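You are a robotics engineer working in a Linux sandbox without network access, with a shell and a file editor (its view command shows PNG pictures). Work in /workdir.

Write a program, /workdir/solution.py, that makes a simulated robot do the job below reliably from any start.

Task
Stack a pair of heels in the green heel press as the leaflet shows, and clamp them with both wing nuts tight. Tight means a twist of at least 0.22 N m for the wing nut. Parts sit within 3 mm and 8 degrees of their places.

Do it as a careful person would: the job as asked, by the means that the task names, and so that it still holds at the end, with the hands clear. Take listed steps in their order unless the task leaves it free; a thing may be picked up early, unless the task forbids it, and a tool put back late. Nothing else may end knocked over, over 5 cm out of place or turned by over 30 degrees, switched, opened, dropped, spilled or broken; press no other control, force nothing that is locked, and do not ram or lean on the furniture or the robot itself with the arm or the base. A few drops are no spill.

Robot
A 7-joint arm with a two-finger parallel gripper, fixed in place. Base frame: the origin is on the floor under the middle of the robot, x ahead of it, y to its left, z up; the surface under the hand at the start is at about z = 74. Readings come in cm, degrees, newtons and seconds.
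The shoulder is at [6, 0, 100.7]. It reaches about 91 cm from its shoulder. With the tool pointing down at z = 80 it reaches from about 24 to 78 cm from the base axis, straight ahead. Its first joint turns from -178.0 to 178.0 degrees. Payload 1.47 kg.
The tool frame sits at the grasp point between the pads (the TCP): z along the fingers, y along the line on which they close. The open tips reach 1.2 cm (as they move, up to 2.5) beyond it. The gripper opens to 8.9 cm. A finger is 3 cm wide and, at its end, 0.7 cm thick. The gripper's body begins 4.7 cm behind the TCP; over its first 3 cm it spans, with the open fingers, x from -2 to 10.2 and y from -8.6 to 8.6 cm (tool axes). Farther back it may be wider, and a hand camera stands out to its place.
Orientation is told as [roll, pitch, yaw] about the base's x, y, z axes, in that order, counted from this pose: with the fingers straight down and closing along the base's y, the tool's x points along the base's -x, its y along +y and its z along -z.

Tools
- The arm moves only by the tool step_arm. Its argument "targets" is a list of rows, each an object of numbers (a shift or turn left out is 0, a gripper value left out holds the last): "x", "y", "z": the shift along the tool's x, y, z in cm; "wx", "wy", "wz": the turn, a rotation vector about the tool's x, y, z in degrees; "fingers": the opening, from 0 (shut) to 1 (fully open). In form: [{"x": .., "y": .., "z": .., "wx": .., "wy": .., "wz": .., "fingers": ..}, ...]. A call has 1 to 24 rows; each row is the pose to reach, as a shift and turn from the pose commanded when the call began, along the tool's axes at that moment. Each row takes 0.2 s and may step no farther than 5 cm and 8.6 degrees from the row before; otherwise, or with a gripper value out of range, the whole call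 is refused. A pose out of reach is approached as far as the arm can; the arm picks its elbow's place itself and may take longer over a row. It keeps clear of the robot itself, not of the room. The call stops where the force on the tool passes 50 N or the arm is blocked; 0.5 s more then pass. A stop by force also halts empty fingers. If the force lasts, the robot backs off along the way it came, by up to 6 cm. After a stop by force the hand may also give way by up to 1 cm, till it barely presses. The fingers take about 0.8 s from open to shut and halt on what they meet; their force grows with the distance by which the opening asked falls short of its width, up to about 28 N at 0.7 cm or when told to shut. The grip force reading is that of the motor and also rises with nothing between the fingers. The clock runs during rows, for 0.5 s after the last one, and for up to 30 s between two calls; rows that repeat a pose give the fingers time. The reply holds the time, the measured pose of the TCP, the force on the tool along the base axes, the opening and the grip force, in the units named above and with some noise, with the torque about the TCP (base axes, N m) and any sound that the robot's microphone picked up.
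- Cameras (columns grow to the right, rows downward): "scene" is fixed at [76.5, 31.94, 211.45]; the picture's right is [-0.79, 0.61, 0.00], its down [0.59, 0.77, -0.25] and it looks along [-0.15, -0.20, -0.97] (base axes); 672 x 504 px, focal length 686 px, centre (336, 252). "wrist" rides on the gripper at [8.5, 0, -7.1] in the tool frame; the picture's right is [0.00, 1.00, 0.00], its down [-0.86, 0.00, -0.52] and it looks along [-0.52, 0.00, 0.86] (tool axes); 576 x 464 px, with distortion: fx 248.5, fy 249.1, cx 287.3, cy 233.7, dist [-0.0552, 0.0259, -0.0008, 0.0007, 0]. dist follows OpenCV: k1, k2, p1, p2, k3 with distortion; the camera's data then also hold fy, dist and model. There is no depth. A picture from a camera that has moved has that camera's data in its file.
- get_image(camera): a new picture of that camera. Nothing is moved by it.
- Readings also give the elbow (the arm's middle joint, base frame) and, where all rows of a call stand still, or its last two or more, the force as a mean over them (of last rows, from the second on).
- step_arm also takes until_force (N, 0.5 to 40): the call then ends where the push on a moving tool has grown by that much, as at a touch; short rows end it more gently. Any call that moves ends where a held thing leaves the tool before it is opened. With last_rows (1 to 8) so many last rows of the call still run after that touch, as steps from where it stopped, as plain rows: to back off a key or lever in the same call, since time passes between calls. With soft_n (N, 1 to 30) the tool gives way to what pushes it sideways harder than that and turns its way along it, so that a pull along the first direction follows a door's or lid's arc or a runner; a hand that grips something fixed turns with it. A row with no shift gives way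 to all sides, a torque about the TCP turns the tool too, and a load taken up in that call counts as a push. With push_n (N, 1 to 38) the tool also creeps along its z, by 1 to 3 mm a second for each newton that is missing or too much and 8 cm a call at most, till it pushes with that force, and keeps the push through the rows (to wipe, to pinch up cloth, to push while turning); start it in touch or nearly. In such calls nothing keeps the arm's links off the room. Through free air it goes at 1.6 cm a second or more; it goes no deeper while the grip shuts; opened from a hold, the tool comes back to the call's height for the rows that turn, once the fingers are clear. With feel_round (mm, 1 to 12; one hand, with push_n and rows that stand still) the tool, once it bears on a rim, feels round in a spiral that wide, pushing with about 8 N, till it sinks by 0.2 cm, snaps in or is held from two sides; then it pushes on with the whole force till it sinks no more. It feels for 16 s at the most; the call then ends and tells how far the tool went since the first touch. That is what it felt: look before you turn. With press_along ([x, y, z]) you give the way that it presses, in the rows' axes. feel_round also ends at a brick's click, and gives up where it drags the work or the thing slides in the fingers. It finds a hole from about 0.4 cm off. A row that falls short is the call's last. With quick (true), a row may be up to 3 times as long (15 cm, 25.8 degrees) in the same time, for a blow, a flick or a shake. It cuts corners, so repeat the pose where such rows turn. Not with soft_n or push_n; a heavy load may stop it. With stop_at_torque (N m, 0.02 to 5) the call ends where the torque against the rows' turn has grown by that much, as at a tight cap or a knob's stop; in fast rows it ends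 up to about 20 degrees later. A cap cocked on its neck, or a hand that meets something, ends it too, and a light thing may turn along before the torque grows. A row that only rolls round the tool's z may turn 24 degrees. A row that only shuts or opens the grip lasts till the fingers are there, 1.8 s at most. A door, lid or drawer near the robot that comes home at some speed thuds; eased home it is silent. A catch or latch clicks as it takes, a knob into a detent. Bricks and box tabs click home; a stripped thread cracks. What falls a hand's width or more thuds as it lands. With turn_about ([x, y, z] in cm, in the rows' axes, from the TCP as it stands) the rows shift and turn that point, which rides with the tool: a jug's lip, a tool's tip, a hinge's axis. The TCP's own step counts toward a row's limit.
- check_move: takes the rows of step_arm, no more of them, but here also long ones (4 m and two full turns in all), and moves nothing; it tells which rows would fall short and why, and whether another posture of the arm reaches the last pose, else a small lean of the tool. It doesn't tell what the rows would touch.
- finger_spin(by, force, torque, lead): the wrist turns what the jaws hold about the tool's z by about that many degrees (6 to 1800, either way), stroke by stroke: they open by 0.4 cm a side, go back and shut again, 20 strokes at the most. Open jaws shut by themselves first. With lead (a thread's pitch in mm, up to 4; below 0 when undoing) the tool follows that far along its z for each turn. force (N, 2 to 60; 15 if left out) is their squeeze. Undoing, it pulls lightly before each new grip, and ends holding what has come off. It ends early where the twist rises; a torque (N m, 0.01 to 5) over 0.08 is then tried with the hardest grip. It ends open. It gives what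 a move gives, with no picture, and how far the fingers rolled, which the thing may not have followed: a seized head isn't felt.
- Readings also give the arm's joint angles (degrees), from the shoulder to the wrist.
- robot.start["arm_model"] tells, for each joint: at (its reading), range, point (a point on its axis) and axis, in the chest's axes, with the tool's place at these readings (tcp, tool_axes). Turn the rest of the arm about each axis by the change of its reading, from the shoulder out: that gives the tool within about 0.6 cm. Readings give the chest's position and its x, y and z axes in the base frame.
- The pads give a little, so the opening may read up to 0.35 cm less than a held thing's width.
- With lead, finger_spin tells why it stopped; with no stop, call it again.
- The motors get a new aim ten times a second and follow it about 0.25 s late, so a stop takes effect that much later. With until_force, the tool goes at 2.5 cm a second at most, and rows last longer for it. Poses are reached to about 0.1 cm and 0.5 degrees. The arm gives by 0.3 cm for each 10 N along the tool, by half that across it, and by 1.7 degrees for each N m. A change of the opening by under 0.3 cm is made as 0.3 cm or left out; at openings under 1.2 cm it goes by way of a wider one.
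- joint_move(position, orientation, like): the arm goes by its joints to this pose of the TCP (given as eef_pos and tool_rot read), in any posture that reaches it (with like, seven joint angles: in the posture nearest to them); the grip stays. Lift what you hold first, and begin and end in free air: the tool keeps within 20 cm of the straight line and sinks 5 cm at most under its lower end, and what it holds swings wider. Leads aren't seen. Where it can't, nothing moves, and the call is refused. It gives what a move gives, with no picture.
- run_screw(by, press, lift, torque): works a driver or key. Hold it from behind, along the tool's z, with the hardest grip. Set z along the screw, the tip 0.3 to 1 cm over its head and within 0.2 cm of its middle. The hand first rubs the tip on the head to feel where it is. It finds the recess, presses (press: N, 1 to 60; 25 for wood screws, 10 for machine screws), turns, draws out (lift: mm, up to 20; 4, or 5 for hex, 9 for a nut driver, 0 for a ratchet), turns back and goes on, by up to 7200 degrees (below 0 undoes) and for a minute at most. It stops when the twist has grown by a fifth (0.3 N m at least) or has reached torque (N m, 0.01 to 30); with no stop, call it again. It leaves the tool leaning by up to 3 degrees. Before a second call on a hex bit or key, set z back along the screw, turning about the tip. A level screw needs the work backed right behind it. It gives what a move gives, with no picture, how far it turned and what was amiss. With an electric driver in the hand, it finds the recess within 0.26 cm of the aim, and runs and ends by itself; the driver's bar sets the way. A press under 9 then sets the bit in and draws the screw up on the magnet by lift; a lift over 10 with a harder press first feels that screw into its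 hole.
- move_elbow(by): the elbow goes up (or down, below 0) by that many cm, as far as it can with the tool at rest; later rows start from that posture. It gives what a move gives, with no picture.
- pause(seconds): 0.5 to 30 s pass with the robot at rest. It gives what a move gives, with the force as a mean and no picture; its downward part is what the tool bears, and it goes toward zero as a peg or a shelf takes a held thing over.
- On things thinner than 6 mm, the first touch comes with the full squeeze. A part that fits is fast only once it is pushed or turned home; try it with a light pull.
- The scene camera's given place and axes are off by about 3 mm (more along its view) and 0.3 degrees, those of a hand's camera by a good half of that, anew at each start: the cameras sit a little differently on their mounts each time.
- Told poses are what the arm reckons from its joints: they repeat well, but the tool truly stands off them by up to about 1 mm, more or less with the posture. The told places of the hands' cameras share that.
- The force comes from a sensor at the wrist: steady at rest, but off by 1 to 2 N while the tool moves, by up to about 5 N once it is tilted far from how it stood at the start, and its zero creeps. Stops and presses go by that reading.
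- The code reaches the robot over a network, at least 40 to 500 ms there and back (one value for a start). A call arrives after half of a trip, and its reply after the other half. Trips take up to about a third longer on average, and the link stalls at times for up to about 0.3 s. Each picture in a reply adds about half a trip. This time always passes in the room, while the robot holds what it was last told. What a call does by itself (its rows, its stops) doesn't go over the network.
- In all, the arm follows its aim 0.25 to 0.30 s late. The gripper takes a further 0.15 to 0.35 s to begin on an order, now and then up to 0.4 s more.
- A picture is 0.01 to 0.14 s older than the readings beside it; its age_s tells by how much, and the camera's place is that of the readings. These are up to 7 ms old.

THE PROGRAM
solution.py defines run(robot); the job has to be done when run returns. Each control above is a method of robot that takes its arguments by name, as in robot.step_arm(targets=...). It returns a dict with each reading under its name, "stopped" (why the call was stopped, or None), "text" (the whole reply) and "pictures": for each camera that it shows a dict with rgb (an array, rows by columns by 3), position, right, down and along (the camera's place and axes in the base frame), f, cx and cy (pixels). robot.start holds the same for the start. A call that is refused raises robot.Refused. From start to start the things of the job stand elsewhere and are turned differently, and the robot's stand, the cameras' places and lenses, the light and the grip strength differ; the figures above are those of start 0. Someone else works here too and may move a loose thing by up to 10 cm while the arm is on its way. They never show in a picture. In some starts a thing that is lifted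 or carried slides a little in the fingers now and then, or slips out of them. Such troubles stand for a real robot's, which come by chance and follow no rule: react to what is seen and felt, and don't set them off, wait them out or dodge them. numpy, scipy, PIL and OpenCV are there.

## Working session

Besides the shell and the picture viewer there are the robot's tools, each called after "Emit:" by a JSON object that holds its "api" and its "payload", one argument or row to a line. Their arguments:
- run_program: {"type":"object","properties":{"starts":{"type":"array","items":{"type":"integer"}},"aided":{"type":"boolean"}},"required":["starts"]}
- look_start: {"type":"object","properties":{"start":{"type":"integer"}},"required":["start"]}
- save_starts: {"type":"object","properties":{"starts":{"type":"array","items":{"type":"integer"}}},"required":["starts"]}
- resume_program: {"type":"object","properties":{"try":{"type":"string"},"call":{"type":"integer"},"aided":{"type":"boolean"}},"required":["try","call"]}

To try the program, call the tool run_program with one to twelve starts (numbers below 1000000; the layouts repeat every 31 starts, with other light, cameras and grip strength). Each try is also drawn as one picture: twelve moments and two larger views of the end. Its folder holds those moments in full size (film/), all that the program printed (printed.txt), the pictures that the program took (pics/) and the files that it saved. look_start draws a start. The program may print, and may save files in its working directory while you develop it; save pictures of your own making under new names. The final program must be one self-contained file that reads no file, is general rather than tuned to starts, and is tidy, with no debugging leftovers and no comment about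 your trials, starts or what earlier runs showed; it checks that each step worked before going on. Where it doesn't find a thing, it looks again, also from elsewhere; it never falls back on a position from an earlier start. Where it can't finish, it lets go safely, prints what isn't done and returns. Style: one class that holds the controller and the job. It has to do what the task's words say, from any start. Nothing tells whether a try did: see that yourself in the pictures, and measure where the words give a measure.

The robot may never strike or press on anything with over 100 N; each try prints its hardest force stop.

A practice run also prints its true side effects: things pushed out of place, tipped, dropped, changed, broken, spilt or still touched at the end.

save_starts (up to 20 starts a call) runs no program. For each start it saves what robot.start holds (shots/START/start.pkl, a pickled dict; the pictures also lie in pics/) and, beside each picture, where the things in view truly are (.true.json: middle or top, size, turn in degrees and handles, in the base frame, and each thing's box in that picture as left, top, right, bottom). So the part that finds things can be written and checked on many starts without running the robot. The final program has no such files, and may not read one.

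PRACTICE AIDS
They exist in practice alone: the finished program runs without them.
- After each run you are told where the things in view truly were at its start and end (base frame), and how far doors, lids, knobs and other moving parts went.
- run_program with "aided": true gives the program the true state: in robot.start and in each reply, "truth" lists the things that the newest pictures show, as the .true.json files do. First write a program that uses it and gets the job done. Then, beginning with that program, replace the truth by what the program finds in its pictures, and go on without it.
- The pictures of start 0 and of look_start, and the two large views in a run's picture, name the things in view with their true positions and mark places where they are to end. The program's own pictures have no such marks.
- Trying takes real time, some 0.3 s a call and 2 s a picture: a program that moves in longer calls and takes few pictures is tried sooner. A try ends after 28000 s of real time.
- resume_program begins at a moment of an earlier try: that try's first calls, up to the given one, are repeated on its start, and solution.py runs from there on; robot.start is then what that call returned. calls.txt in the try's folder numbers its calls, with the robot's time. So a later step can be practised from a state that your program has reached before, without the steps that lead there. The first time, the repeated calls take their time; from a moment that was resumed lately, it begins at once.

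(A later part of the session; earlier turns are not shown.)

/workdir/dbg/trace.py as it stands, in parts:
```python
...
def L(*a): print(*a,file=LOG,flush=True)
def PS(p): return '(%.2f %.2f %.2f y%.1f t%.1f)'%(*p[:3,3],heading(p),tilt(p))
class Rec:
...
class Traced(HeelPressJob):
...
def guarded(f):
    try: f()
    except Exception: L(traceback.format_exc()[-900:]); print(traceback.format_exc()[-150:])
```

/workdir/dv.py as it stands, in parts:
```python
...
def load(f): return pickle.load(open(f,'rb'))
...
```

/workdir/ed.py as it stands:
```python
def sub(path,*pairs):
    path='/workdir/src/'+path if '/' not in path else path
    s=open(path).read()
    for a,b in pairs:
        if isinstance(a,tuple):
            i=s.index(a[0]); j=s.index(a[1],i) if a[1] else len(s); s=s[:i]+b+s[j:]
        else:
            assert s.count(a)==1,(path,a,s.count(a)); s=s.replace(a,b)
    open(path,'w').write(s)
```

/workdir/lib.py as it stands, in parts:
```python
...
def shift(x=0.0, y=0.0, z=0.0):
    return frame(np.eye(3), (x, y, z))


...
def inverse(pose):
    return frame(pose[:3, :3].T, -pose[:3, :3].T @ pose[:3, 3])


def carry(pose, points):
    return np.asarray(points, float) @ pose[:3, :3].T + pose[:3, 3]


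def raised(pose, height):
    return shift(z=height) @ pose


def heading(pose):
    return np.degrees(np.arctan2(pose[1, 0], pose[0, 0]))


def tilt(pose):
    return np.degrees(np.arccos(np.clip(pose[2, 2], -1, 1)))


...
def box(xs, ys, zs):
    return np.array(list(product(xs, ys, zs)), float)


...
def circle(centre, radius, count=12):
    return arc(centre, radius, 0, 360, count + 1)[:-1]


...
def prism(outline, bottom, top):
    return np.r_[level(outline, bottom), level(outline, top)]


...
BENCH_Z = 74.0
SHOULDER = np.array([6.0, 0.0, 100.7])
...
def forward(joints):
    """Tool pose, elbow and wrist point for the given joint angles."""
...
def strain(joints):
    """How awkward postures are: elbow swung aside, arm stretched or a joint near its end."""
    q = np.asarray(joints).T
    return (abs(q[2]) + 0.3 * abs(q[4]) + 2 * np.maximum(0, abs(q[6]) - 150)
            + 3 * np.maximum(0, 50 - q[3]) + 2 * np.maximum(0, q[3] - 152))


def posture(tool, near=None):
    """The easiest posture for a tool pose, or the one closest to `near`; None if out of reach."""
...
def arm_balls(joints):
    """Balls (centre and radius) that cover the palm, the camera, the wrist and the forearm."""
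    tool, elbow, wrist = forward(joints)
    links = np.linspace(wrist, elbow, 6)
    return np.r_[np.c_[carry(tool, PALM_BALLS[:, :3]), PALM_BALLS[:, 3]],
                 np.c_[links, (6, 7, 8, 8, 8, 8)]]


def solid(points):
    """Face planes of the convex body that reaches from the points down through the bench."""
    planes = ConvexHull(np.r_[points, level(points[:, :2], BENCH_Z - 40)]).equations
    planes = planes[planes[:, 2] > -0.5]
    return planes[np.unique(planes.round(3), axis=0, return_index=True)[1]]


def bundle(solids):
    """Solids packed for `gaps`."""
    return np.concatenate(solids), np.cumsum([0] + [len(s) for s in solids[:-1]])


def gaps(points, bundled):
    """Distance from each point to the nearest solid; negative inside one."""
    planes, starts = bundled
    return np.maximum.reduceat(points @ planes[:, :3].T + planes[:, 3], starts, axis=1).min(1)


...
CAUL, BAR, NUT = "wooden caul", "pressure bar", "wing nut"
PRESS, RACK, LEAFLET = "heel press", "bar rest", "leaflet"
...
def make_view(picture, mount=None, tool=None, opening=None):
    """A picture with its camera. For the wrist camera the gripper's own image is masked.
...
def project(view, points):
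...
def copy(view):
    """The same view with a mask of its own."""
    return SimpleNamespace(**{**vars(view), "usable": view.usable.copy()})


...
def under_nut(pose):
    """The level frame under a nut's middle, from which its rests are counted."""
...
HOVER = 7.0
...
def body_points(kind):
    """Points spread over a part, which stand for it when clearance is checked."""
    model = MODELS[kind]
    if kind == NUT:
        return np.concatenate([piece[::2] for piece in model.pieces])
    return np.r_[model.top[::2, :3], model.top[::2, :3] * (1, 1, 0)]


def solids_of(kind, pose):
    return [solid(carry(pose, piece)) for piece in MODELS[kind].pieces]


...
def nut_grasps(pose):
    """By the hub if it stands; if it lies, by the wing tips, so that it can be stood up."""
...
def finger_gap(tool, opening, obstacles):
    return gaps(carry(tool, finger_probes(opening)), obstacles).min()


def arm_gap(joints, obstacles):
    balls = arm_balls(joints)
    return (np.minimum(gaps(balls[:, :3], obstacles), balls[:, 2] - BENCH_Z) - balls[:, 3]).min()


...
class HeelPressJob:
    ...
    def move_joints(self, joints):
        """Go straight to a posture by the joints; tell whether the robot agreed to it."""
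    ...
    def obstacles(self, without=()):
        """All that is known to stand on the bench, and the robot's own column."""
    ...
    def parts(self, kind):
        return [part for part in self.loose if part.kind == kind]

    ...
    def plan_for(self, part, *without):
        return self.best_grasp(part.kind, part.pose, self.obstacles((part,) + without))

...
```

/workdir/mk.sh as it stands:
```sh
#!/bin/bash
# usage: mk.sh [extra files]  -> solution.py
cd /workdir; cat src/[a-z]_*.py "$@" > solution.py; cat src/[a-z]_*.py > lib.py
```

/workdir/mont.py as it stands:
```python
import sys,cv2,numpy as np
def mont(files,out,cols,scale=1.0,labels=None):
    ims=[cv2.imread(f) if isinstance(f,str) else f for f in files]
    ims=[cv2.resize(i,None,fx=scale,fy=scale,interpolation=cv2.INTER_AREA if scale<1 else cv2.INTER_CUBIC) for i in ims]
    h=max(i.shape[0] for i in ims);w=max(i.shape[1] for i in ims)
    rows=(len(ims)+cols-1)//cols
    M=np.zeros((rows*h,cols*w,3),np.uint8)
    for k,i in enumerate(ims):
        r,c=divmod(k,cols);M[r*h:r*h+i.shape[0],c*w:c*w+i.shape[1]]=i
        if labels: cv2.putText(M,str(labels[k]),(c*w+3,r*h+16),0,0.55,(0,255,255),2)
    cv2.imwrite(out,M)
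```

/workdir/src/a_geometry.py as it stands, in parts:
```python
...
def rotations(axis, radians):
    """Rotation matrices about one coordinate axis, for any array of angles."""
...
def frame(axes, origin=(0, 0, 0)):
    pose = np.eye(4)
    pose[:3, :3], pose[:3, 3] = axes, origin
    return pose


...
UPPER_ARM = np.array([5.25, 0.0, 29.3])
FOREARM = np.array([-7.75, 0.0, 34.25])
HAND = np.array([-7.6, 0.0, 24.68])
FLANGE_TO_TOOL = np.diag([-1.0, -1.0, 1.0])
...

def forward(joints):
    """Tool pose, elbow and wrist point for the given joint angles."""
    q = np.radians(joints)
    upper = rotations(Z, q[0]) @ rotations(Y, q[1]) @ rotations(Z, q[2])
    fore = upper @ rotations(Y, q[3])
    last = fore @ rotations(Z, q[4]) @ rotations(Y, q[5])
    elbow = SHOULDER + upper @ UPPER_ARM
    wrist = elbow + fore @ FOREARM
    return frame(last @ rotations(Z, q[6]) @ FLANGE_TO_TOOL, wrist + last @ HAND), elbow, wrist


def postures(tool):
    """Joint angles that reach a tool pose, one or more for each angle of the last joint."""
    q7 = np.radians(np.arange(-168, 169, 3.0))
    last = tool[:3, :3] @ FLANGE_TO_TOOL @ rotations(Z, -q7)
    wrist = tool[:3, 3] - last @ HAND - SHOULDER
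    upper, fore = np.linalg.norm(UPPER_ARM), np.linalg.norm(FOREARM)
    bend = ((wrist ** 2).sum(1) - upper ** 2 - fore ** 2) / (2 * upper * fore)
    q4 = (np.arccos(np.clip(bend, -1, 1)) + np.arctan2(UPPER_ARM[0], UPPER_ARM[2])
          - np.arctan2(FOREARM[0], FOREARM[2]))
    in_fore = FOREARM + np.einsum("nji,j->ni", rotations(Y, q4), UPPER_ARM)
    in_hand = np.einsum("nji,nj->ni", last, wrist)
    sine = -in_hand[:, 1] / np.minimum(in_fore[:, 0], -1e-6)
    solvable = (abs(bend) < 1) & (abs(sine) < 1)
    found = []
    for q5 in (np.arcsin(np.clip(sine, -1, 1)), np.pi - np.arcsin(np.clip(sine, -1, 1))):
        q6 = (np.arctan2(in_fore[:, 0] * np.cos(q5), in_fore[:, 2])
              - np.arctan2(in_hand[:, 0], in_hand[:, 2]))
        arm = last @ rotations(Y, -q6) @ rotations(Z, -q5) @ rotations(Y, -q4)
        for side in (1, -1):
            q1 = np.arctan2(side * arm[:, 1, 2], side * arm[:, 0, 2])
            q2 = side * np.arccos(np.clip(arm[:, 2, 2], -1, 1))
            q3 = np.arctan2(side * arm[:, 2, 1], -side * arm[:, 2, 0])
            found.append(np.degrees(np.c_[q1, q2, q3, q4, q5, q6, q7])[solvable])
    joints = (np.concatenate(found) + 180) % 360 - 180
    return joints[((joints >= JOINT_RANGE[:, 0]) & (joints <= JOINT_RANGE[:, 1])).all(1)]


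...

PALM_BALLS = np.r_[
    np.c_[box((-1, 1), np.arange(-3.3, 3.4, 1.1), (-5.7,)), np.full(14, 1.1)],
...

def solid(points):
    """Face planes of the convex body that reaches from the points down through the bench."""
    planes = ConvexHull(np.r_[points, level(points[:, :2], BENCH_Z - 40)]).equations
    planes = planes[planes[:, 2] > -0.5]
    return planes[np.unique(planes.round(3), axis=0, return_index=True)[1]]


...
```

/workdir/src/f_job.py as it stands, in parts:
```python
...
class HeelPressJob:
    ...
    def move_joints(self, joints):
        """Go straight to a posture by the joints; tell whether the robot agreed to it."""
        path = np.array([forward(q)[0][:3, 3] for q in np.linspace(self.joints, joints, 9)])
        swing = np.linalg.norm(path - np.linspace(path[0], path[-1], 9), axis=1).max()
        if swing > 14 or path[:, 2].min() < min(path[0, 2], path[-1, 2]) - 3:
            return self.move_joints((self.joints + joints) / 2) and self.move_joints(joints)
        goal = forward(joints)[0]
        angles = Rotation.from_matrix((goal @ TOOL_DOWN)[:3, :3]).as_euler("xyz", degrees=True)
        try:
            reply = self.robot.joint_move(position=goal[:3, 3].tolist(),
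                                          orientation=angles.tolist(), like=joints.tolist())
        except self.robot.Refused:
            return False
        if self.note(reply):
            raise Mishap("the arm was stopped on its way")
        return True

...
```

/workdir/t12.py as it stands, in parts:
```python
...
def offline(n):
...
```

```bash
cd /workdir
cat > t13.py <<'EOF'
import sys
from t12 import *
for n in (5,9,10,4,7,11):
    j=offline(n); nuts=j.parts(NUT); j.loose=nuts
    j.stacked=[SimpleNamespace(kind=CAUL,pose=j.press@shift(z=5.6)),SimpleNamespace(kind=BAR,pose=j.press@shift(z=6.8))]
    for p in nuts:
        g=j.plan_for(p)
        if g is not None and g.final: continue
        ob=j.obstacles((p,)); print(n,PS(p.pose),'under',PS(under_nut(p.pose)),'in press',carry(inverse(j.press),p.pose[:3,3]),'press',PS(j.press),'leaf',[carry(inverse(j.press),l[:3,3]) for l in j.leaflets], 'embed',gaps(carry(p.pose,body_points(NUT))+(0,0,.5),ob).min())
        if g is not None: continue
        for g in nut_grasps(p.pose):
            if round(g.span,1) not in (2.3,4.4): continue
            q=posture(g.tool); qa=posture(raised(g.tool,HOVER))
            print('   span %.1f y%.0f l%.0f fg %.2f'%(g.span,heading(g.tool),180-tilt(g.tool),finger_gap(g.tool,g.span+1.1,ob)),None if q is None else (q.round(),'st %.0f ag %.1f'%(strain(q),arm_gap(q,ob))), None if qa is None else 'ag %.1f'%arm_gap(qa,ob))
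EOF
python t13.py 2>&1 | cut -c1-220 | head -90
```

```text
5 (25.17 -10.69 74.80 y-14.4 t90.0) under (24.88 -11.80 74.00 y-14.4 t0.0) in press [26.69 19.26  0.65] press (51.93 8.47 74.15 y179.8 t0.0) leaf [array([-0.02, 18.39, -0.03]), array([-53.75,  17.55,  -0.06])] embed 3.88
   span 2.3 y-14 l0 fg 3.28 None None
   span 2.3 y-14 l15 fg 3.36 None None
   span 2.3 y-14 l30 fg 3.04 None None
   span 2.3 y-14 l45 fg 3.31 None None
   span 2.3 y166 l0 fg 3.28 None None
   span 2.3 y166 l15 fg 2.93 (array([-95., -31.,  76., 164.,  38.,  48., 138.]), 'st 111 ag -0.8') ag 0.2
   span 2.3 y166 l30 fg 2.65 (array([ 53.,   9., -78., 153.,   3.,  55., 165.]), 'st 111 ag -2.5') ag 0.0
   span 2.3 y166 l45 fg 2.11 (array([  5.,  18., -29., 139.,   0.,  69., 168.]), 'st 65 ag -4.3') ag -1.4
   span 4.4 y76 l63 fg 0.52 (array([-118.,   35.,   46.,  142.,   11.,   67., -150.]), 'st 49 ag -11.5') ag -11.5
   span 4.4 y76 l55 fg 0.34 (array([ -66.,   17.,    1.,  146.,   33.,   69., -168.]), 'st 47 ag -9.5') ag -9.5
   span 4.4 y76 l45 fg 0.09 (array([ -54.,    7.,   -6.,  153.,   35.,   61., -165.]), 'st 48 ag -6.3') ag -6.3
   span 4.4 y76 l32 fg -0.22 (array([ -43.,   -4.,  -10.,  162.,   33.,   48., -156.]), 'st 52 ag -1.5') ag -1.5
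   span 4.4 y76 l15 fg -0.51 None ag -0.3
   span 4.4 y76 l0 fg -0.53 None None
   span 4.4 y-104 l10 fg -0.52 None None
   span 4.4 y-104 l0 fg -0.48 None None
   span 4.4 y-104 l15 fg -0.48 None None
   span 4.4 y-104 l30 fg -0.13 None None
   span 4.4 y-104 l45 fg 0.43 None None
9 (26.98 -21.68 74.81 y-79.1 t90.0) under (25.85 -21.89 74.01 y-79.1 t0.0) in press [25.07 20.21  0.74] press (52.11 -1.54 74.07 y179.8 t0.0) leaf [array([-0.6 , 18.39, -0.1 ]), array([-53.8 ,  18.64,   0.01])] embed 4.5
   span 2.3 y-79 l0 fg 0.67 (array([-96.,  -9.,  53., 164.,  19.,  23.,  18.]), 'st 83 ag -1.4') ag 0.3
   span 2.3 y-79 l15 fg 1.48 None None
   span 2.3 y-79 l30 fg 1.62 None None
   span 2.3 y-79 l45 fg 2.40 None None
   span 2.3 y101 l0 fg 0.67 (array([   2.,   -9.,  -54.,  164.,  -19.,   23., -135.]), 'st 84 ag -1.7') ag 0.3
   span 2.3 y101 l15 fg -0.04 (array([ -23.,    1.,  -28.,  153.,   12.,   40., -162.]), 'st 57 ag -0.8') ag 1.3
   span 2.3 y101 l30 fg -0.45 (array([ -66.,   11.,   10.,  140.,   11.,   57., -165.]), 'st 43 ag -2.1') ag -2.1
   span 2.3 y101 l45 fg -0.69 (array([ -64.,   24.,    5.,  126.,   13.,   74., -168.]), 'st 45 ag -6.6') ag -6.6
   span 4.4 y11 l63 fg 4.35 (array([154., 104.,  53., 158., -72.,  59., -72.]), 'st 86 ag 0.2') ag -0.9
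   span 4.4 y11 l55 fg 3.97 (array([158., 101.,  57., 161., -78.,  58., -63.]), 'st 98 ag 0.7') ag -1.7
   span 4.4 y11 l45 fg 3.55 (array([166.,  96.,  64., 163., -83.,  56., -51.]), 'st 111 ag 1.6') None
   span 4.4 y11 l32 fg 3.23 None None
   span 4.4 y11 l15 fg 3.54 (array([-119.,  -21.,   73.,  164.,   70.,   34., -120.]), 'st 118 ag -1.4') ag -1.2
   span 4.4 y11 l0 fg 3.50 (array([  7., -11., -62., 164., -25.,  23., -42.]), 'st 93 ag -1.6') ag 0.2
   span 4.4 y-169 l10 fg 3.06 (array([-110.,  -14.,   68.,  164.,   56.,   26.,   75.]), 'st 108 ag -1.5') ag -0.4
   span 4.4 y-169 l0 fg 2.92 (array([ -4.,  -7., -47., 164., -15.,  22., 132.]), 'st 76 ag -1.5') ag 0.2
   span 4.4 y-169 l15 fg 2.61 (array([-61.,  -2.,  18., 157., -20.,  35., 144.]), 'st 34 ag -0.7') ag 0.9
   span 4.4 y-169 l30 fg 1.52 (array([-35.,   7.,  -0., 147., -27.,  51., 156.]), 'st 21 ag -1.4') ag 1.3
   span 4.4 y-169 l45 fg 0.23 (array([-27.,  18.,  -2., 136., -29.,  66., 162.]), 'st 34 ag -2.6') ag 0.9
9 (76.14 -14.11 74.80 y-1.1 t90.0) under (76.12 -15.26 74.00 y-1.1 t0.0) in press [-24.07  12.51   0.73] press (52.11 -1.54 74.07 y179.8 t0.0) leaf [array([-0.6 , 18.39, -0.1 ]), array([-53.8 ,  18.64,   0.01])] embed 3.
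10 (37.81 13.93 74.85 y-67.6 t90.0) under (36.74 13.49 74.05 y-67.6 t0.0) in press [ 14.23 -20.36   0.81] press (52.05 -6.42 74.04 y-180.0 t0.0) leaf [array([ 0.29, 18.35, -0.04]), array([-53.73,  18.75,   0.04])] embed 
10 (78.78 -24.59 74.80 y86.1 t90.0) under (79.93 -24.67 74.00 y86.1 t0.0) in press [-26.72  18.18   0.76] press (52.05 -6.42 74.04 y-180.0 t0.0) leaf [array([ 0.29, 18.35, -0.04]), array([-53.73,  18.75,   0.04])] embed 
   span 2.3 y86 l0 fg 1.12 None None
   span 2.3 y86 l15 fg 0.69 None None
   span 2.3 y86 l30 fg -0.09 None None
   span 2.3 y86 l45 fg -0.60 None None
   span 2.3 y-94 l0 fg 1.12 None None
   span 2.3 y-94 l15 fg 1.42 None None
   span 2.3 y-94 l30 fg 1.71 None None
   span 2.3 y-94 l45 fg 1.71 None None
   span 4.4 y176 l63 fg -1.37 None None
   span 4.4 y176 l55 fg -0.82 None None
   span 4.4 y176 l45 fg 0.03 None None
   span 4.4 y176 l32 fg 1.20 None None
   span 4.4 y176 l15 fg 2.35 None None
   span 4.4 y176 l0 fg 2.74 None None
   span 4.4 y-4 l10 fg 3.12 None None
   span 4.4 y-4 l0 fg 3.27 None None
   span 4.4 y-4 l15 fg 2.53 None None
   span 4.4 y-4 l30 fg 2.23 (array([-20.,  61.,   1.,  67.,  18.,  24., -30.]), 'st 6 ag -0.2') ag 2.6
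   span 4.4 y-4 l45 fg 2.33 (array([-15.,  59.,  -1.,  74.,  73.,   9., -81.]), 'st 23 ag -1.1') ag 1.9
4 (78.28 6.99 74.96 y-154.0 t90.0) under (77.77 8.02 74.16 y-154.0 t0.0) in press [-16.15  -3.42   0.84] press (62.12 3.58 74.12 y180.0 t0.0) leaf [array([-0.45, 18.48, -0.21]), array([-54.88,  18.49,   0.03])] embed 0.7
7 (30.98 -9.19 74.81 y-117.7 t90.0) under (29.97 -8.65 74.01 y-117.7 t0.0) in press [26.04 17.78  0.73] press (57.02 8.60 74.07 y-180.0 t0.0) leaf [array([ 0.01, 18.3 , -0.01]), array([-53.8 ,  18.12,  -0.  ])] embed 4.6
11 (33.71 -3.41 74.77 y-81.4 t90.0) under (32.57 -3.58 73.93 y-81.4 t0.0) in press [18.31  7.02  0.56] press (52.03 3.58 74.20 y179.9 t0.0) leaf [array([ 0.01, 18.42, -0.13]), array([-53.82,  18.07,  -0.05])] embed 5.969
11 (63.04 12.16 74.98 y34.2 t90.0) under (63.69 11.21 74.18 y34.2 t0.0) in press [-11.01  -8.59   0.77] press (52.03 3.58 74.20 y179.9 t0.0) leaf [array([ 0.01, 18.42, -0.13]), array([-53.82,  18.07,  -0.05])] embed 1.06
```

```bash
cd /workdir && cat > t14.py <<'EOF'
import sys
from t12 import *
for n,qs in ((5,[[-43,-4,-10,162,33,48,-156],[5,18,-29,139,0,69,168],[-54,7,-6,153,35,61,-165]]),(9,[[-96,-9,53,164,19,23,18],[-23,1,-28,153,12,40,-162],[-61,-2,18,157,-20,35,144],[-35,7,0,147,-27,51,156]]),(10,[[-20,61,1,67,18,24,-30],[-15,59,-1,74,73,9,-81]])):
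    j=offline(n)
    S={'col':solid(prism(circle(SHOULDER[:2], 8.0), BENCH_Z, SHOULDER[2] + 8))}
    for i,c in enumerate(j.leaflets): S['leaf%d'%i]=solids_of(LEAFLET,c)[0]; S['wall%d'%i]=solid(carry(c, box((-150, 150), (20, 90), (0, 100))))
    for q in qs:
        b=arm_balls(np.array(q,float)); out=[]
        for k,s in S.items():
            g=gaps(b[:,:3],bundle([s]))-b[:,3]
            for i in np.argsort(g)[:3]:
                if g[i]<1: out.append((k,int(i)-len(b),b[i].round(1),round(g[i],1)))
        print(n,q,out)
EOF
python t14.py 2>&1 | cut -c1-420 | head -40
cat > dbg/e7.py <<'EOF'
def run(robot):
    job=Traced(Rec(robot))
    def go():
        for i,q in enumerate(([20,10,0,90,0,80,0],[20,10,0,80,0,0,0],[10,20,0,80,90,60,0],[10,20,0,80,-90,60,90],[-30,45,75,100,0,60,0],[70,45,-75,100,0,60,0])):
            L(job.move_joints(np.array(q,float)),job.joints)
            P=dict(robot.get_image(camera='scene')['pictures']['scene']); P['q']=job.joints; P['w']=job.opening
            pickle.dump(P,open('s%d.pkl'%i,'wb'))
    guarded(go)
EOF
./mk.sh dbg/trace.py dbg/e7.py; python - <<'EOF'
from lib import *
for q in ([20,10,0,90,0,80,0],[20,10,0,80,0,0,0],[10,20,0,80,90,60,0],[10,20,0,80,-90,60,90],[-30,45,75,100,0,60,0],[70,45,-75,100,0,60,0]):
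    t,e,w=forward(np.array(q,float)); print(t[:3,3].round(),e.round(),w.round())
EOF
```

```text
5 [-43, -4, -10, 162, 33, 48, -156] [('col', -4, array([ 15. , -12.2, 113. ,   8. ]), np.float64(-0.7)), ('wall0', -7, array([ 21.4, -25.2,  98. ,   5.5]), np.float64(-0.9)), ('wall1', -7, array([ 21.4, -25.2,  98. ,   5.5]), np.float64(-1.5))]
5 [5, 18, -29, 139, 0, 69, 168] [('leaf0', -30, array([ 32.3, -16.9,  83.1,   3. ]), np.float64(-4.4)), ('leaf0', -29, array([ 34.3, -17.4,  85.2,   3. ]), np.float64(-4.4)), ('leaf0', -23, array([ 32.9, -17.1,  86.6,   3. ]), np.float64(-3.4))]
5 [-54, 7, -6, 153, 35, 61, -165] [('col', -3, array([ 14.4, -14.1, 117.3,   8. ]), np.float64(0.6)), ('wall0', -7, array([ 20.5, -29.8,  94.7,   5.5]), np.float64(-5.5)), ('wall0', -8, array([ 21.4, -26.4,  91.1,   5.5]), np.float64(-2.1)), ('wall0', -6, array([ 19.9, -24.1,  99.6,   6. ]), np.float64(-0.3)), ('wall1', -7, array([ 20.5, -29.8,  94.7,   5.5]), np.float64(-6.1)), ('wall1', -8, array([ 21.4, -26.4,  91
9 [-96, -9, 53, 164, 19, 23, 18] [('col', -4, array([ 17.4,  -8.7, 112.8,   8. ]), np.float64(-1.5)), ('leaf0', -24, array([ 29. , -22.1,  86.2,   3. ]), np.float64(0.8))]
9 [-23, 1, -28, 153, 12, 40, -162] [('leaf0', -26, array([ 29.5, -24.5,  85.9,   3. ]), np.float64(-0.9)), ('leaf0', -8, array([ 26.9, -26.8,  96.2,   5.5]), np.float64(-0.7)), ('leaf0', -25, array([ 29.7, -25.2,  88.7,   3. ]), np.float64(-0.6))]
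9 [-61, -2, 18, 157, -20, 35, 144] [('leaf0', -30, array([ 29.3, -24.4,  86. ,   3. ]), np.float64(-0.6)), ('leaf0', -29, array([ 30. , -24.3,  88.8,   3. ]), np.float64(0.2)), ('leaf0', -23, array([ 28.1, -24.6,  89.3,   3. ]), np.float64(0.6))]
9 [-35, 7, 0, 147, -27, 51, 156] [('leaf0', -30, array([ 31.8, -23.7,  84.7,   3. ]), np.float64(-1.3)), ('leaf0', -51, array([ 31.5, -25.3,  82.7,   1.4]), np.float64(-1.3)), ('leaf0', -24, array([ 30.1, -24. ,  85.7,   3. ]), np.float64(-1.1))]
10 [-20, 61, 1, 67, 18, 24, -30] [('leaf0', -26, array([ 74.4, -27.6,  85. ,   3. ]), np.float64(-0.3)), ('leaf0', -20, array([ 76.1, -27.7,  86. ,   3. ]), np.float64(0.3)), ('leaf0', -45, array([ 74.8, -29.1,  83. ,   1.4]), np.float64(0.7))]
10 [-15, 59, -1, 74, 73, 9, -81] [('leaf0', -45, array([ 73. , -28.5,  81.4,   1.4]), np.float64(-1.1)), ('leaf0', -26, array([ 72.1, -26.9,  83.1,   3. ]), np.float64(-0.7)), ('leaf0', -38, array([ 74.1, -28.6,  82.4,   1.4]), np.float64(-0.1))]
[ 56.  18. 106.] [ 16.   4. 129.] [ 49.  16. 130.]
[ 71.  24. 144.] [ 16.   4. 129.] [ 48.  15. 136.]
[ 71.  29. 125.] [ 21.   3. 126.] [ 55.   9. 128.]
[ 77.  -5. 125.] [ 21.   3. 126.] [ 55.   9. 128.]
[48. 38. 98.] [ 27.  -6. 120.] [ 51.  19. 115.]
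[63. -2. 98.] [ 18.  19. 120.] [ 53.  14. 115.]
```

Emit:
{"api": "run_program", "payload": {
  "starts": [9],
  "aided": true
}}

```text
start 9: the program ran to its end; ended at 24 s after 14 calls; force stops 1, the hardest at 50 N; side effects: none; picture: runs/022_start9/film.png
truly, at the start (base frame, cm): dark lift middle [69.3, 3.5, 74.4], turned -120.0 degrees; dark lift middle [29.3, -2.2, 74.4], turned 169.0 degrees; pale lift middle [37.3, 19.0, 74.4], turned 39.0 degrees; pale lift middle [67.9, 15.9, 74.4], turned -147.0 degrees; oxblood lift middle [33.8, -14.3, 74.4], turned -22.0 degrees; oxblood lift middle [84.6, -5.0, 74.4], turned -9.0 degrees; tan lift middle [41.4, 9.6, 74.4], turned -174.0 degrees; tan lift middle [31.6, 7.6, 74.4], turned -10.0 degrees; rubber top piece middle [72.7, -9.3, 74.4], turned 40.0 degrees; rubber top piece middle [53.9, 19.5, 74.4], turned -68.0 degrees; wooden caul middle [52.0, -11.2, 75.8], turned 180.0 degrees; pressure bar middle [52.0, -17.3, 75.6], turned 180.0 degrees; wing nut middle [76.0, -15.1, 74.8], turned -1.0 degrees; wing nut middle [25.8, -21.8, 74.8], turned -80.0 degrees; leaflet middle [52.0, -29.6, 87.3], turned 180.0 degrees; bar rest middle [52.0, -14.0, 74.6], turned 180.0 degrees
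truly, at the end (base frame, cm): dark lift middle [69.3, 3.5, 74.4], turned -120.0 degrees; dark lift middle [29.3, -2.2, 74.4], turned 169.0 degrees; pale lift middle [37.3, 19.0, 74.4], turned 39.0 degrees; pale lift middle [67.9, 15.9, 74.4], turned -147.0 degrees; oxblood lift middle [84.6, -5.0, 74.4], turned -9.0 degrees; tan lift middle [31.6, 7.6, 74.4], turned -10.0 degrees; rubber top piece middle [72.7, -9.3, 74.4], turned 40.0 degrees; rubber top piece middle [53.9, 19.4, 74.4], turned -68.0 degrees; wooden caul middle [52.0, -11.2, 75.8], turned 180.0 degrees; pressure bar middle [52.0, -17.3, 75.6], turned 180.0 degrees; wing nut middle [76.0, -15.1, 74.8], turned -1.0 degrees; bar rest middle [52.0, -14.0, 74.6], turned 180.0 degrees
solution.py:1800: UserWarning: Gimbal lock detected. Setting third angle to zero since it is not possible to uniquely determine all angles.
  try: f()

  File "solution.py", line 1141, in move_joints
    raise Mishap("the arm was stopped on its way")
<run_path>.Mishap: the arm was stopped on its way
```

```bash
cd /workdir && cat runs/022_start9/log.txt | cut -c1-200 | head -20; cat > t15.py <<'EOF'
from dv import *
ims=[]
for i in range(6):
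    P=load(f'runs/022_start9/s{i}.pkl'); v=make_view(P)
    im=np.clip(255*(v.rgb/255)**.9,0,255).astype(np.uint8)[:,:,::-1].copy(); s=1.6
    im=cv2.resize(im,None,fx=s,fy=s,interpolation=cv2.INTER_CUBIC)
    b=arm_balls(P['q'])
    for x in b:
        if x[3]<2.5: continue
        c=project(v,x[:3]); d=(x[:3]-v.eye[:3,3])@v.eye[:3,2]
        cv2.circle(im,tuple((c*s).round().astype(int).tolist()),int(x[3]*v.focal[0]/d*s),(0,0,255),1,cv2.LINE_AA)
    t,e,w=forward(P['q']); c=(project(v,(w*2+t[:3,3]+e)/4)*s).astype(int); r=280
    ims.append(cv2.warpAffine(im,np.float32([[1,0,r-c[0]],[0,1,r-c[1]]]),(2*r,2*r)))
cv2.imwrite('v/a.png',np.vstack([np.hstack(ims[:3]),np.hstack(ims[3:])]))
EOF
python t15.py
```

```text
      #1 join   t4 [55.78, 18.09, 105.64] [0.0, 0.1, -160.1] F[0.0, 0.0, -0.2] T[0.02, -0.01, 0.0] w8.87  q [18 10  3 90  0 80  0] dq 3
True [17.5 10.   2.7 90.  -0.4 79.9  0.4]
      #2 join   t7 [71.01, 23.62, 144.01] [-15.4, 89.8, -175.4] F[-0.3, 0.0, 0.1] T[-0.09, -0.12, -0.09] w8.87  q [17 10  3 80 -3  0  2] dq 3
True [17.3 10.   2.8 79.8 -2.8  0.5  2.4]
      #3 join   t10 [70.55, 29.26, 124.89] [-84.8, -8.4, 159.6] F[0.1, -0.2, -0.2] T[-0.02, -0.11, -0.13] w8.87  q [ 6 20  5 80 88 59  0] dq 5
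True [ 6.5 20.1  4.7 79.9 88.2 58.8  0.1]
      #4 join   t12 [70.82, 11.58, 107.76] [-15.0, 14.3, 143.5] F[0.0, -0.1, -0.1] T[0.0, -0.02, 0.0] w8.87  q [ 9 20  1 80  0 60 45] dq 2
      #5 join   t15 [76.71, -5.4, 124.83] [60.4, 79.9, -169.6] F[0.0, -0.8, 0.8] T[-0.02, 0.02, 0.13] w8.87  q [ 12  20  -3  80 -89  59  90] dq 3
True [ 12.1  20.   -2.8  80.  -89.1  59.3  89.8]
      #6 join   t18 [68.34, 14.96, 92.27] [13.9, 16.7, -179.6] F[-0.1, -0.1, -0.1] T[-0.01, -0.03, 0.03] w8.87  q [ -7  32  34  90 -43  59  44] dq 3
      #7 join   t19 [58.12, 27.72, 89.28] [-11.8, -0.1, -162.7] F[0.2, -0.6, 0.0] T[0.09, 0.03, -0.02] w8.87  q [-20  39  56  95 -23  60  23] dq 2
      #8 join   t21 [48.28, 37.9, 97.85] [-43.2, 4.0, -144.6] F[-0.2, -0.6, -0.2] T[0.11, -0.04, -0.14] w8.87  q [-30  44  74 100   1  60   0] dq 1
True [-29.9  44.4  74.5 100.    0.8  60.1  -0.5]
      #9 join   t24 [48.19, 28.68, 75.39] [-21.4, -18.3, -150.2] F[-3.9, -0.4, 9.3] T[-0.13, -0.13, -0.13] w8.60 the force on the tool passed its limit at 50 N (the readings are from  q [ 1 43 30 99  
MISHAP the arm was stopped on its way
Traceback (most recent call last):
  File "solution.py", line 1800, in guarded
    try: f()
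         ~^^
  File "solution.py", line 1806, in goTraceback (most recent call last):
  File "/workdir/t15.py", line 4, in <module>
    P=load(f'runs/022_start9/s{i}.pkl'); v=make_view(P)
  File "/workdir/dv.py", line 6, in load
    def load(f): return pickle.load(open(f,'rb'))
                                    ~~~~^^^^^^^^
FileNotFoundError: [Errno 2] No such file or directory: 'runs/022_start9/s5.pkl'
```

View /workdir/v/a.png

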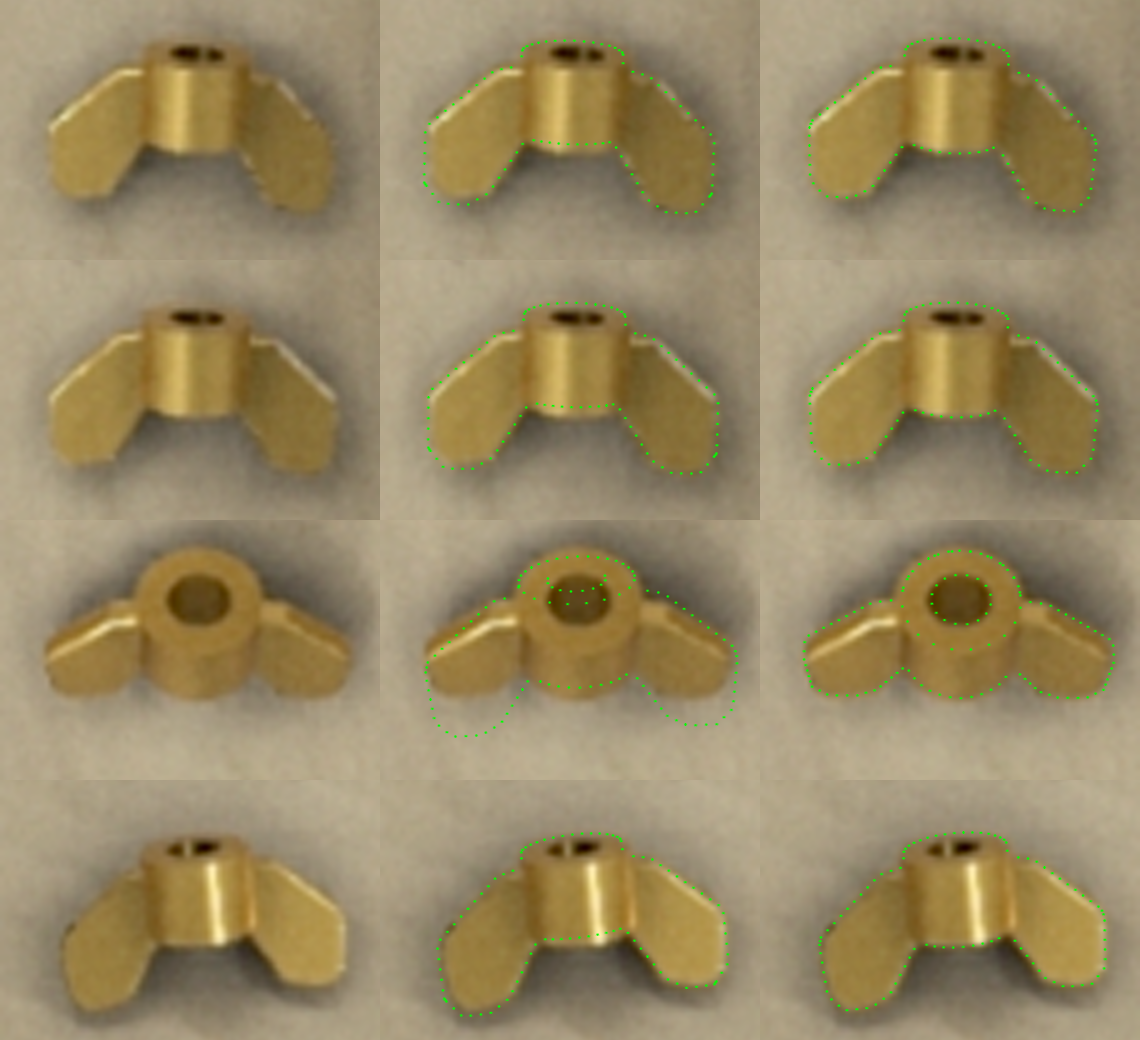

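```bash
cd /workdir && sed -i 's/for i in range(6):/for i in (0,1,2,3,4,4):/' t15.py && python t15.py
```

```text
(no output)
```

View /workdir/v/a.png

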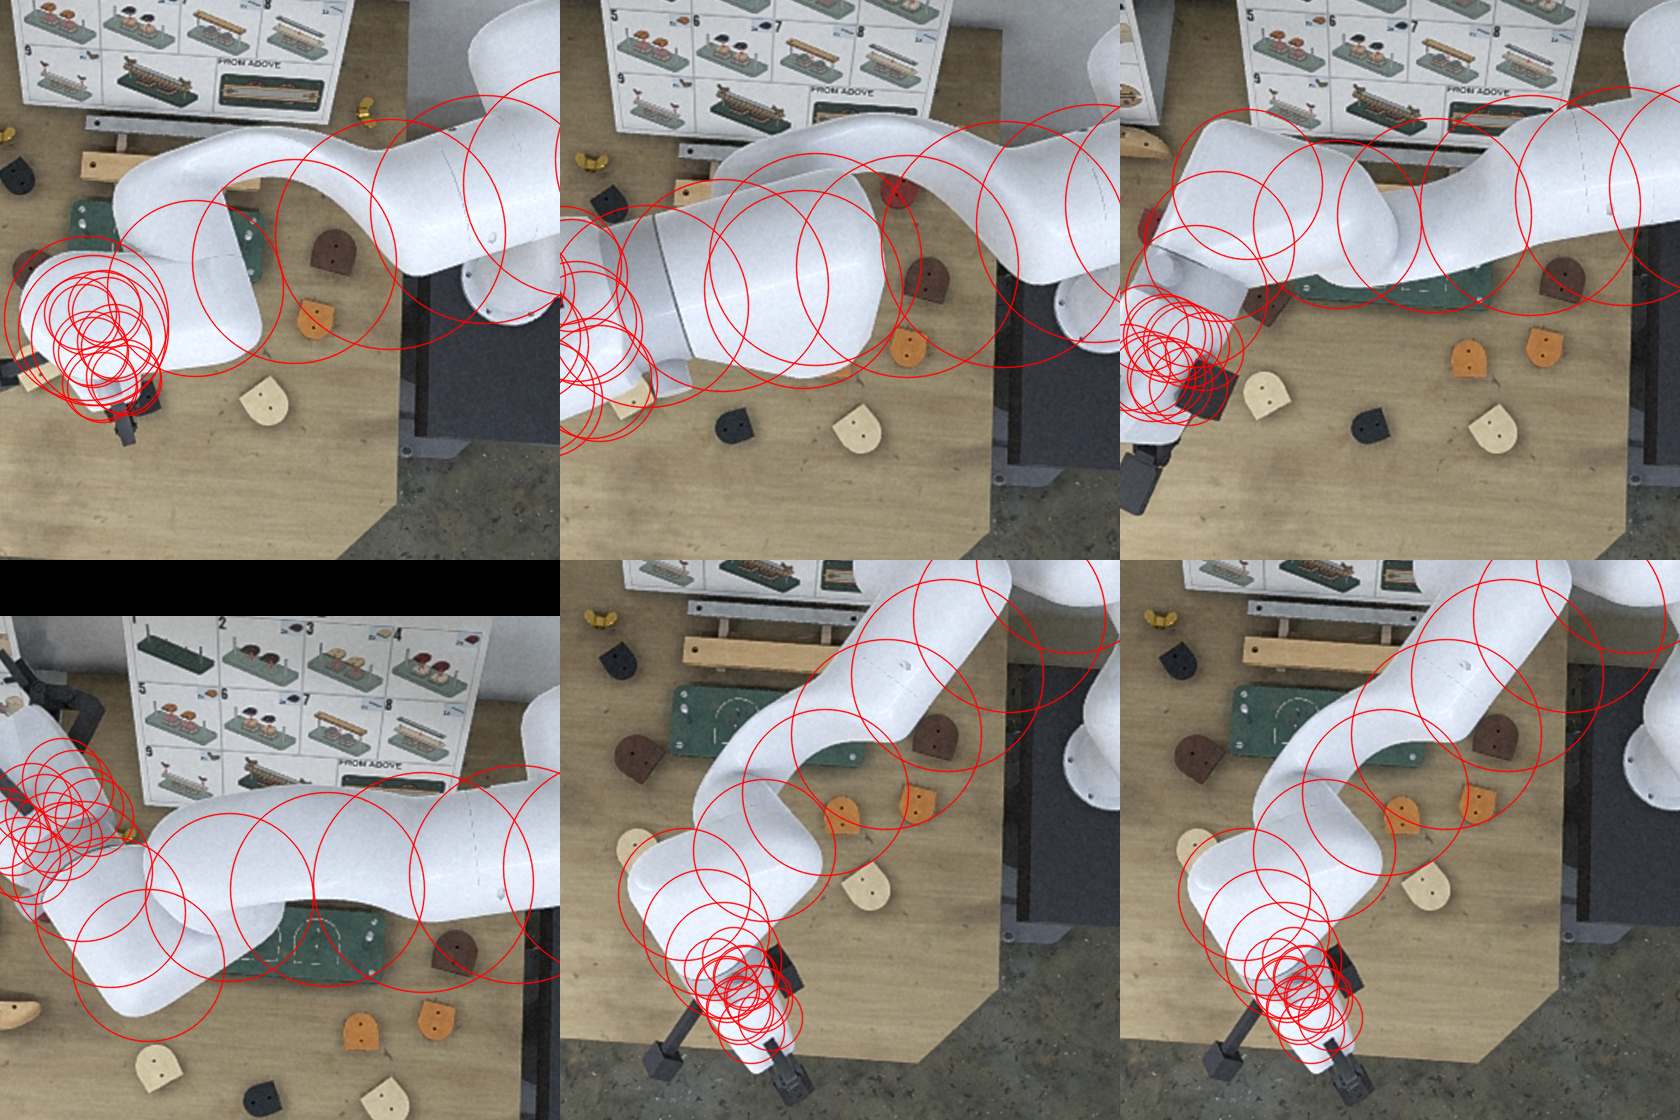

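```bash
cd /workdir && python - <<'EOF'
from ed import sub
sub('a_geometry.py',
(('def forward(joints):','def postures(tool)'),'''def links(joints):
    """Frames of the forearm and of the next two links, all at the wrist point, and the tool's."""
    q = np.radians(joints)
    upper = rotations(Z, q[0]) @ rotations(Y, q[1]) @ rotations(Z, q[2])
    fore = upper @ rotations(Y, q[3])
    fork = fore @ rotations(Z, q[4])
    last = fork @ rotations(Y, q[5])
    wrist = SHOULDER + upper @ UPPER_ARM + fore @ FOREARM
    return (frame(fore, wrist), frame(fork, wrist), frame(last, wrist),
            frame(last @ rotations(Z, q[6]) @ FLANGE_TO_TOOL, wrist + last @ HAND))


def forward(joints):
    return links(joints)[-1]


'''),
(('PALM_BALLS = ','def solid(points)'),'''LINK_BALLS = (
    np.array([[7.75, 0, -34.25, 9], [0, 0, -30, 6], [0, 0, -25, 5.2], [0, 0, -20, 5]]),
    np.array([[0, 0, -15, 5], [0, -3, -11.5, 4.8], [0, -5.5, -7.5, 4.6], [0, -6, -3.5, 4.6],
              [0, -5.5, 0, 5.2], [0, 2, 0, 5.5]]),
    np.array([[-3.8, 0, 0, 5.5], [-7.6, 0, -0.3, 5.5], [-7.6, 0, 4.5, 5.2], [-7.6, 0, 8.7, 5]]),
    np.r_[np.c_[box((-1, 1), np.arange(-3.3, 3.4, 1.1), (-5.7,)), np.full(14, 1.1)],
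          np.c_[box((-1.5, 0, 1.5), np.arange(-4.5, 4.6, 1.5), (-7.6,)), np.full(21, 1.4)],
          np.c_[box((-1, 1), (-3, 0, 3), (-9.6, -12.5)), np.full(12, 3.0)],
          np.c_[box((7.4, 9.2), (-1.2, 1.2), (-7.2, -9.2)), np.full(8, 1.5)], [[6.5, 0, -12, 2]]],
)


def arm_balls(joints):
    """Balls (centre and radius) that cover the arm from the elbow to the palm and the camera."""
    return np.concatenate([np.c_[carry(link, balls[:, :3]), balls[:, 3]]
                           for link, balls in zip(links(joints), LINK_BALLS)])


'''))
s=open('src/f_job.py').read()
import re
s=s.replace('forward(q)[0]','forward(q)').replace('forward(joints)[0]','forward(joints)')
s=s.replace('circle(SHOULDER[:2], 8.0), BENCH_Z, SHOULDER[2] + 8','circle(SHOULDER[:2], 7.5), BENCH_Z, SHOULDER[2] + 5')
open('src/f_job.py','w').write(s)
EOF
grep -n "forward(" src/*.py dbg/trace.py; ./mk.sh dbg/trace.py; sed -i 's/t,e,w=forward(P\[.q.\]);/t=forward(P["q"]); w=e=links(P["q"])[0][:3,3];/; s/if x\[3\]<2.5: continue/if x[3]<1.45: continue/' t15.py; python t15.py; ls runs/019_start9/film
```

```text
src/a_geometry.py:149:def forward(joints):
src/f_job.py:73:        path = np.array([forward(q)[:3, 3] for q in np.linspace(self.joints, joints, 9)])
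src/f_job.py:77:        goal = forward(joints)
src/f_job.py:109:        points = carry(forward(joints), points)
src/f_job.py:124:            tool = forward(joints)
src/f_job.py:368:        fingers = carry(forward(joints), finger_probes(opening))
00_812s.png
01_812s.png
02_856s.png
03_856s.png
04_856s.png
05_856s.png
06_904s.png
07_904s.png
08_904s.png
09_904s.png
10_917s.png
11_917s.png
```

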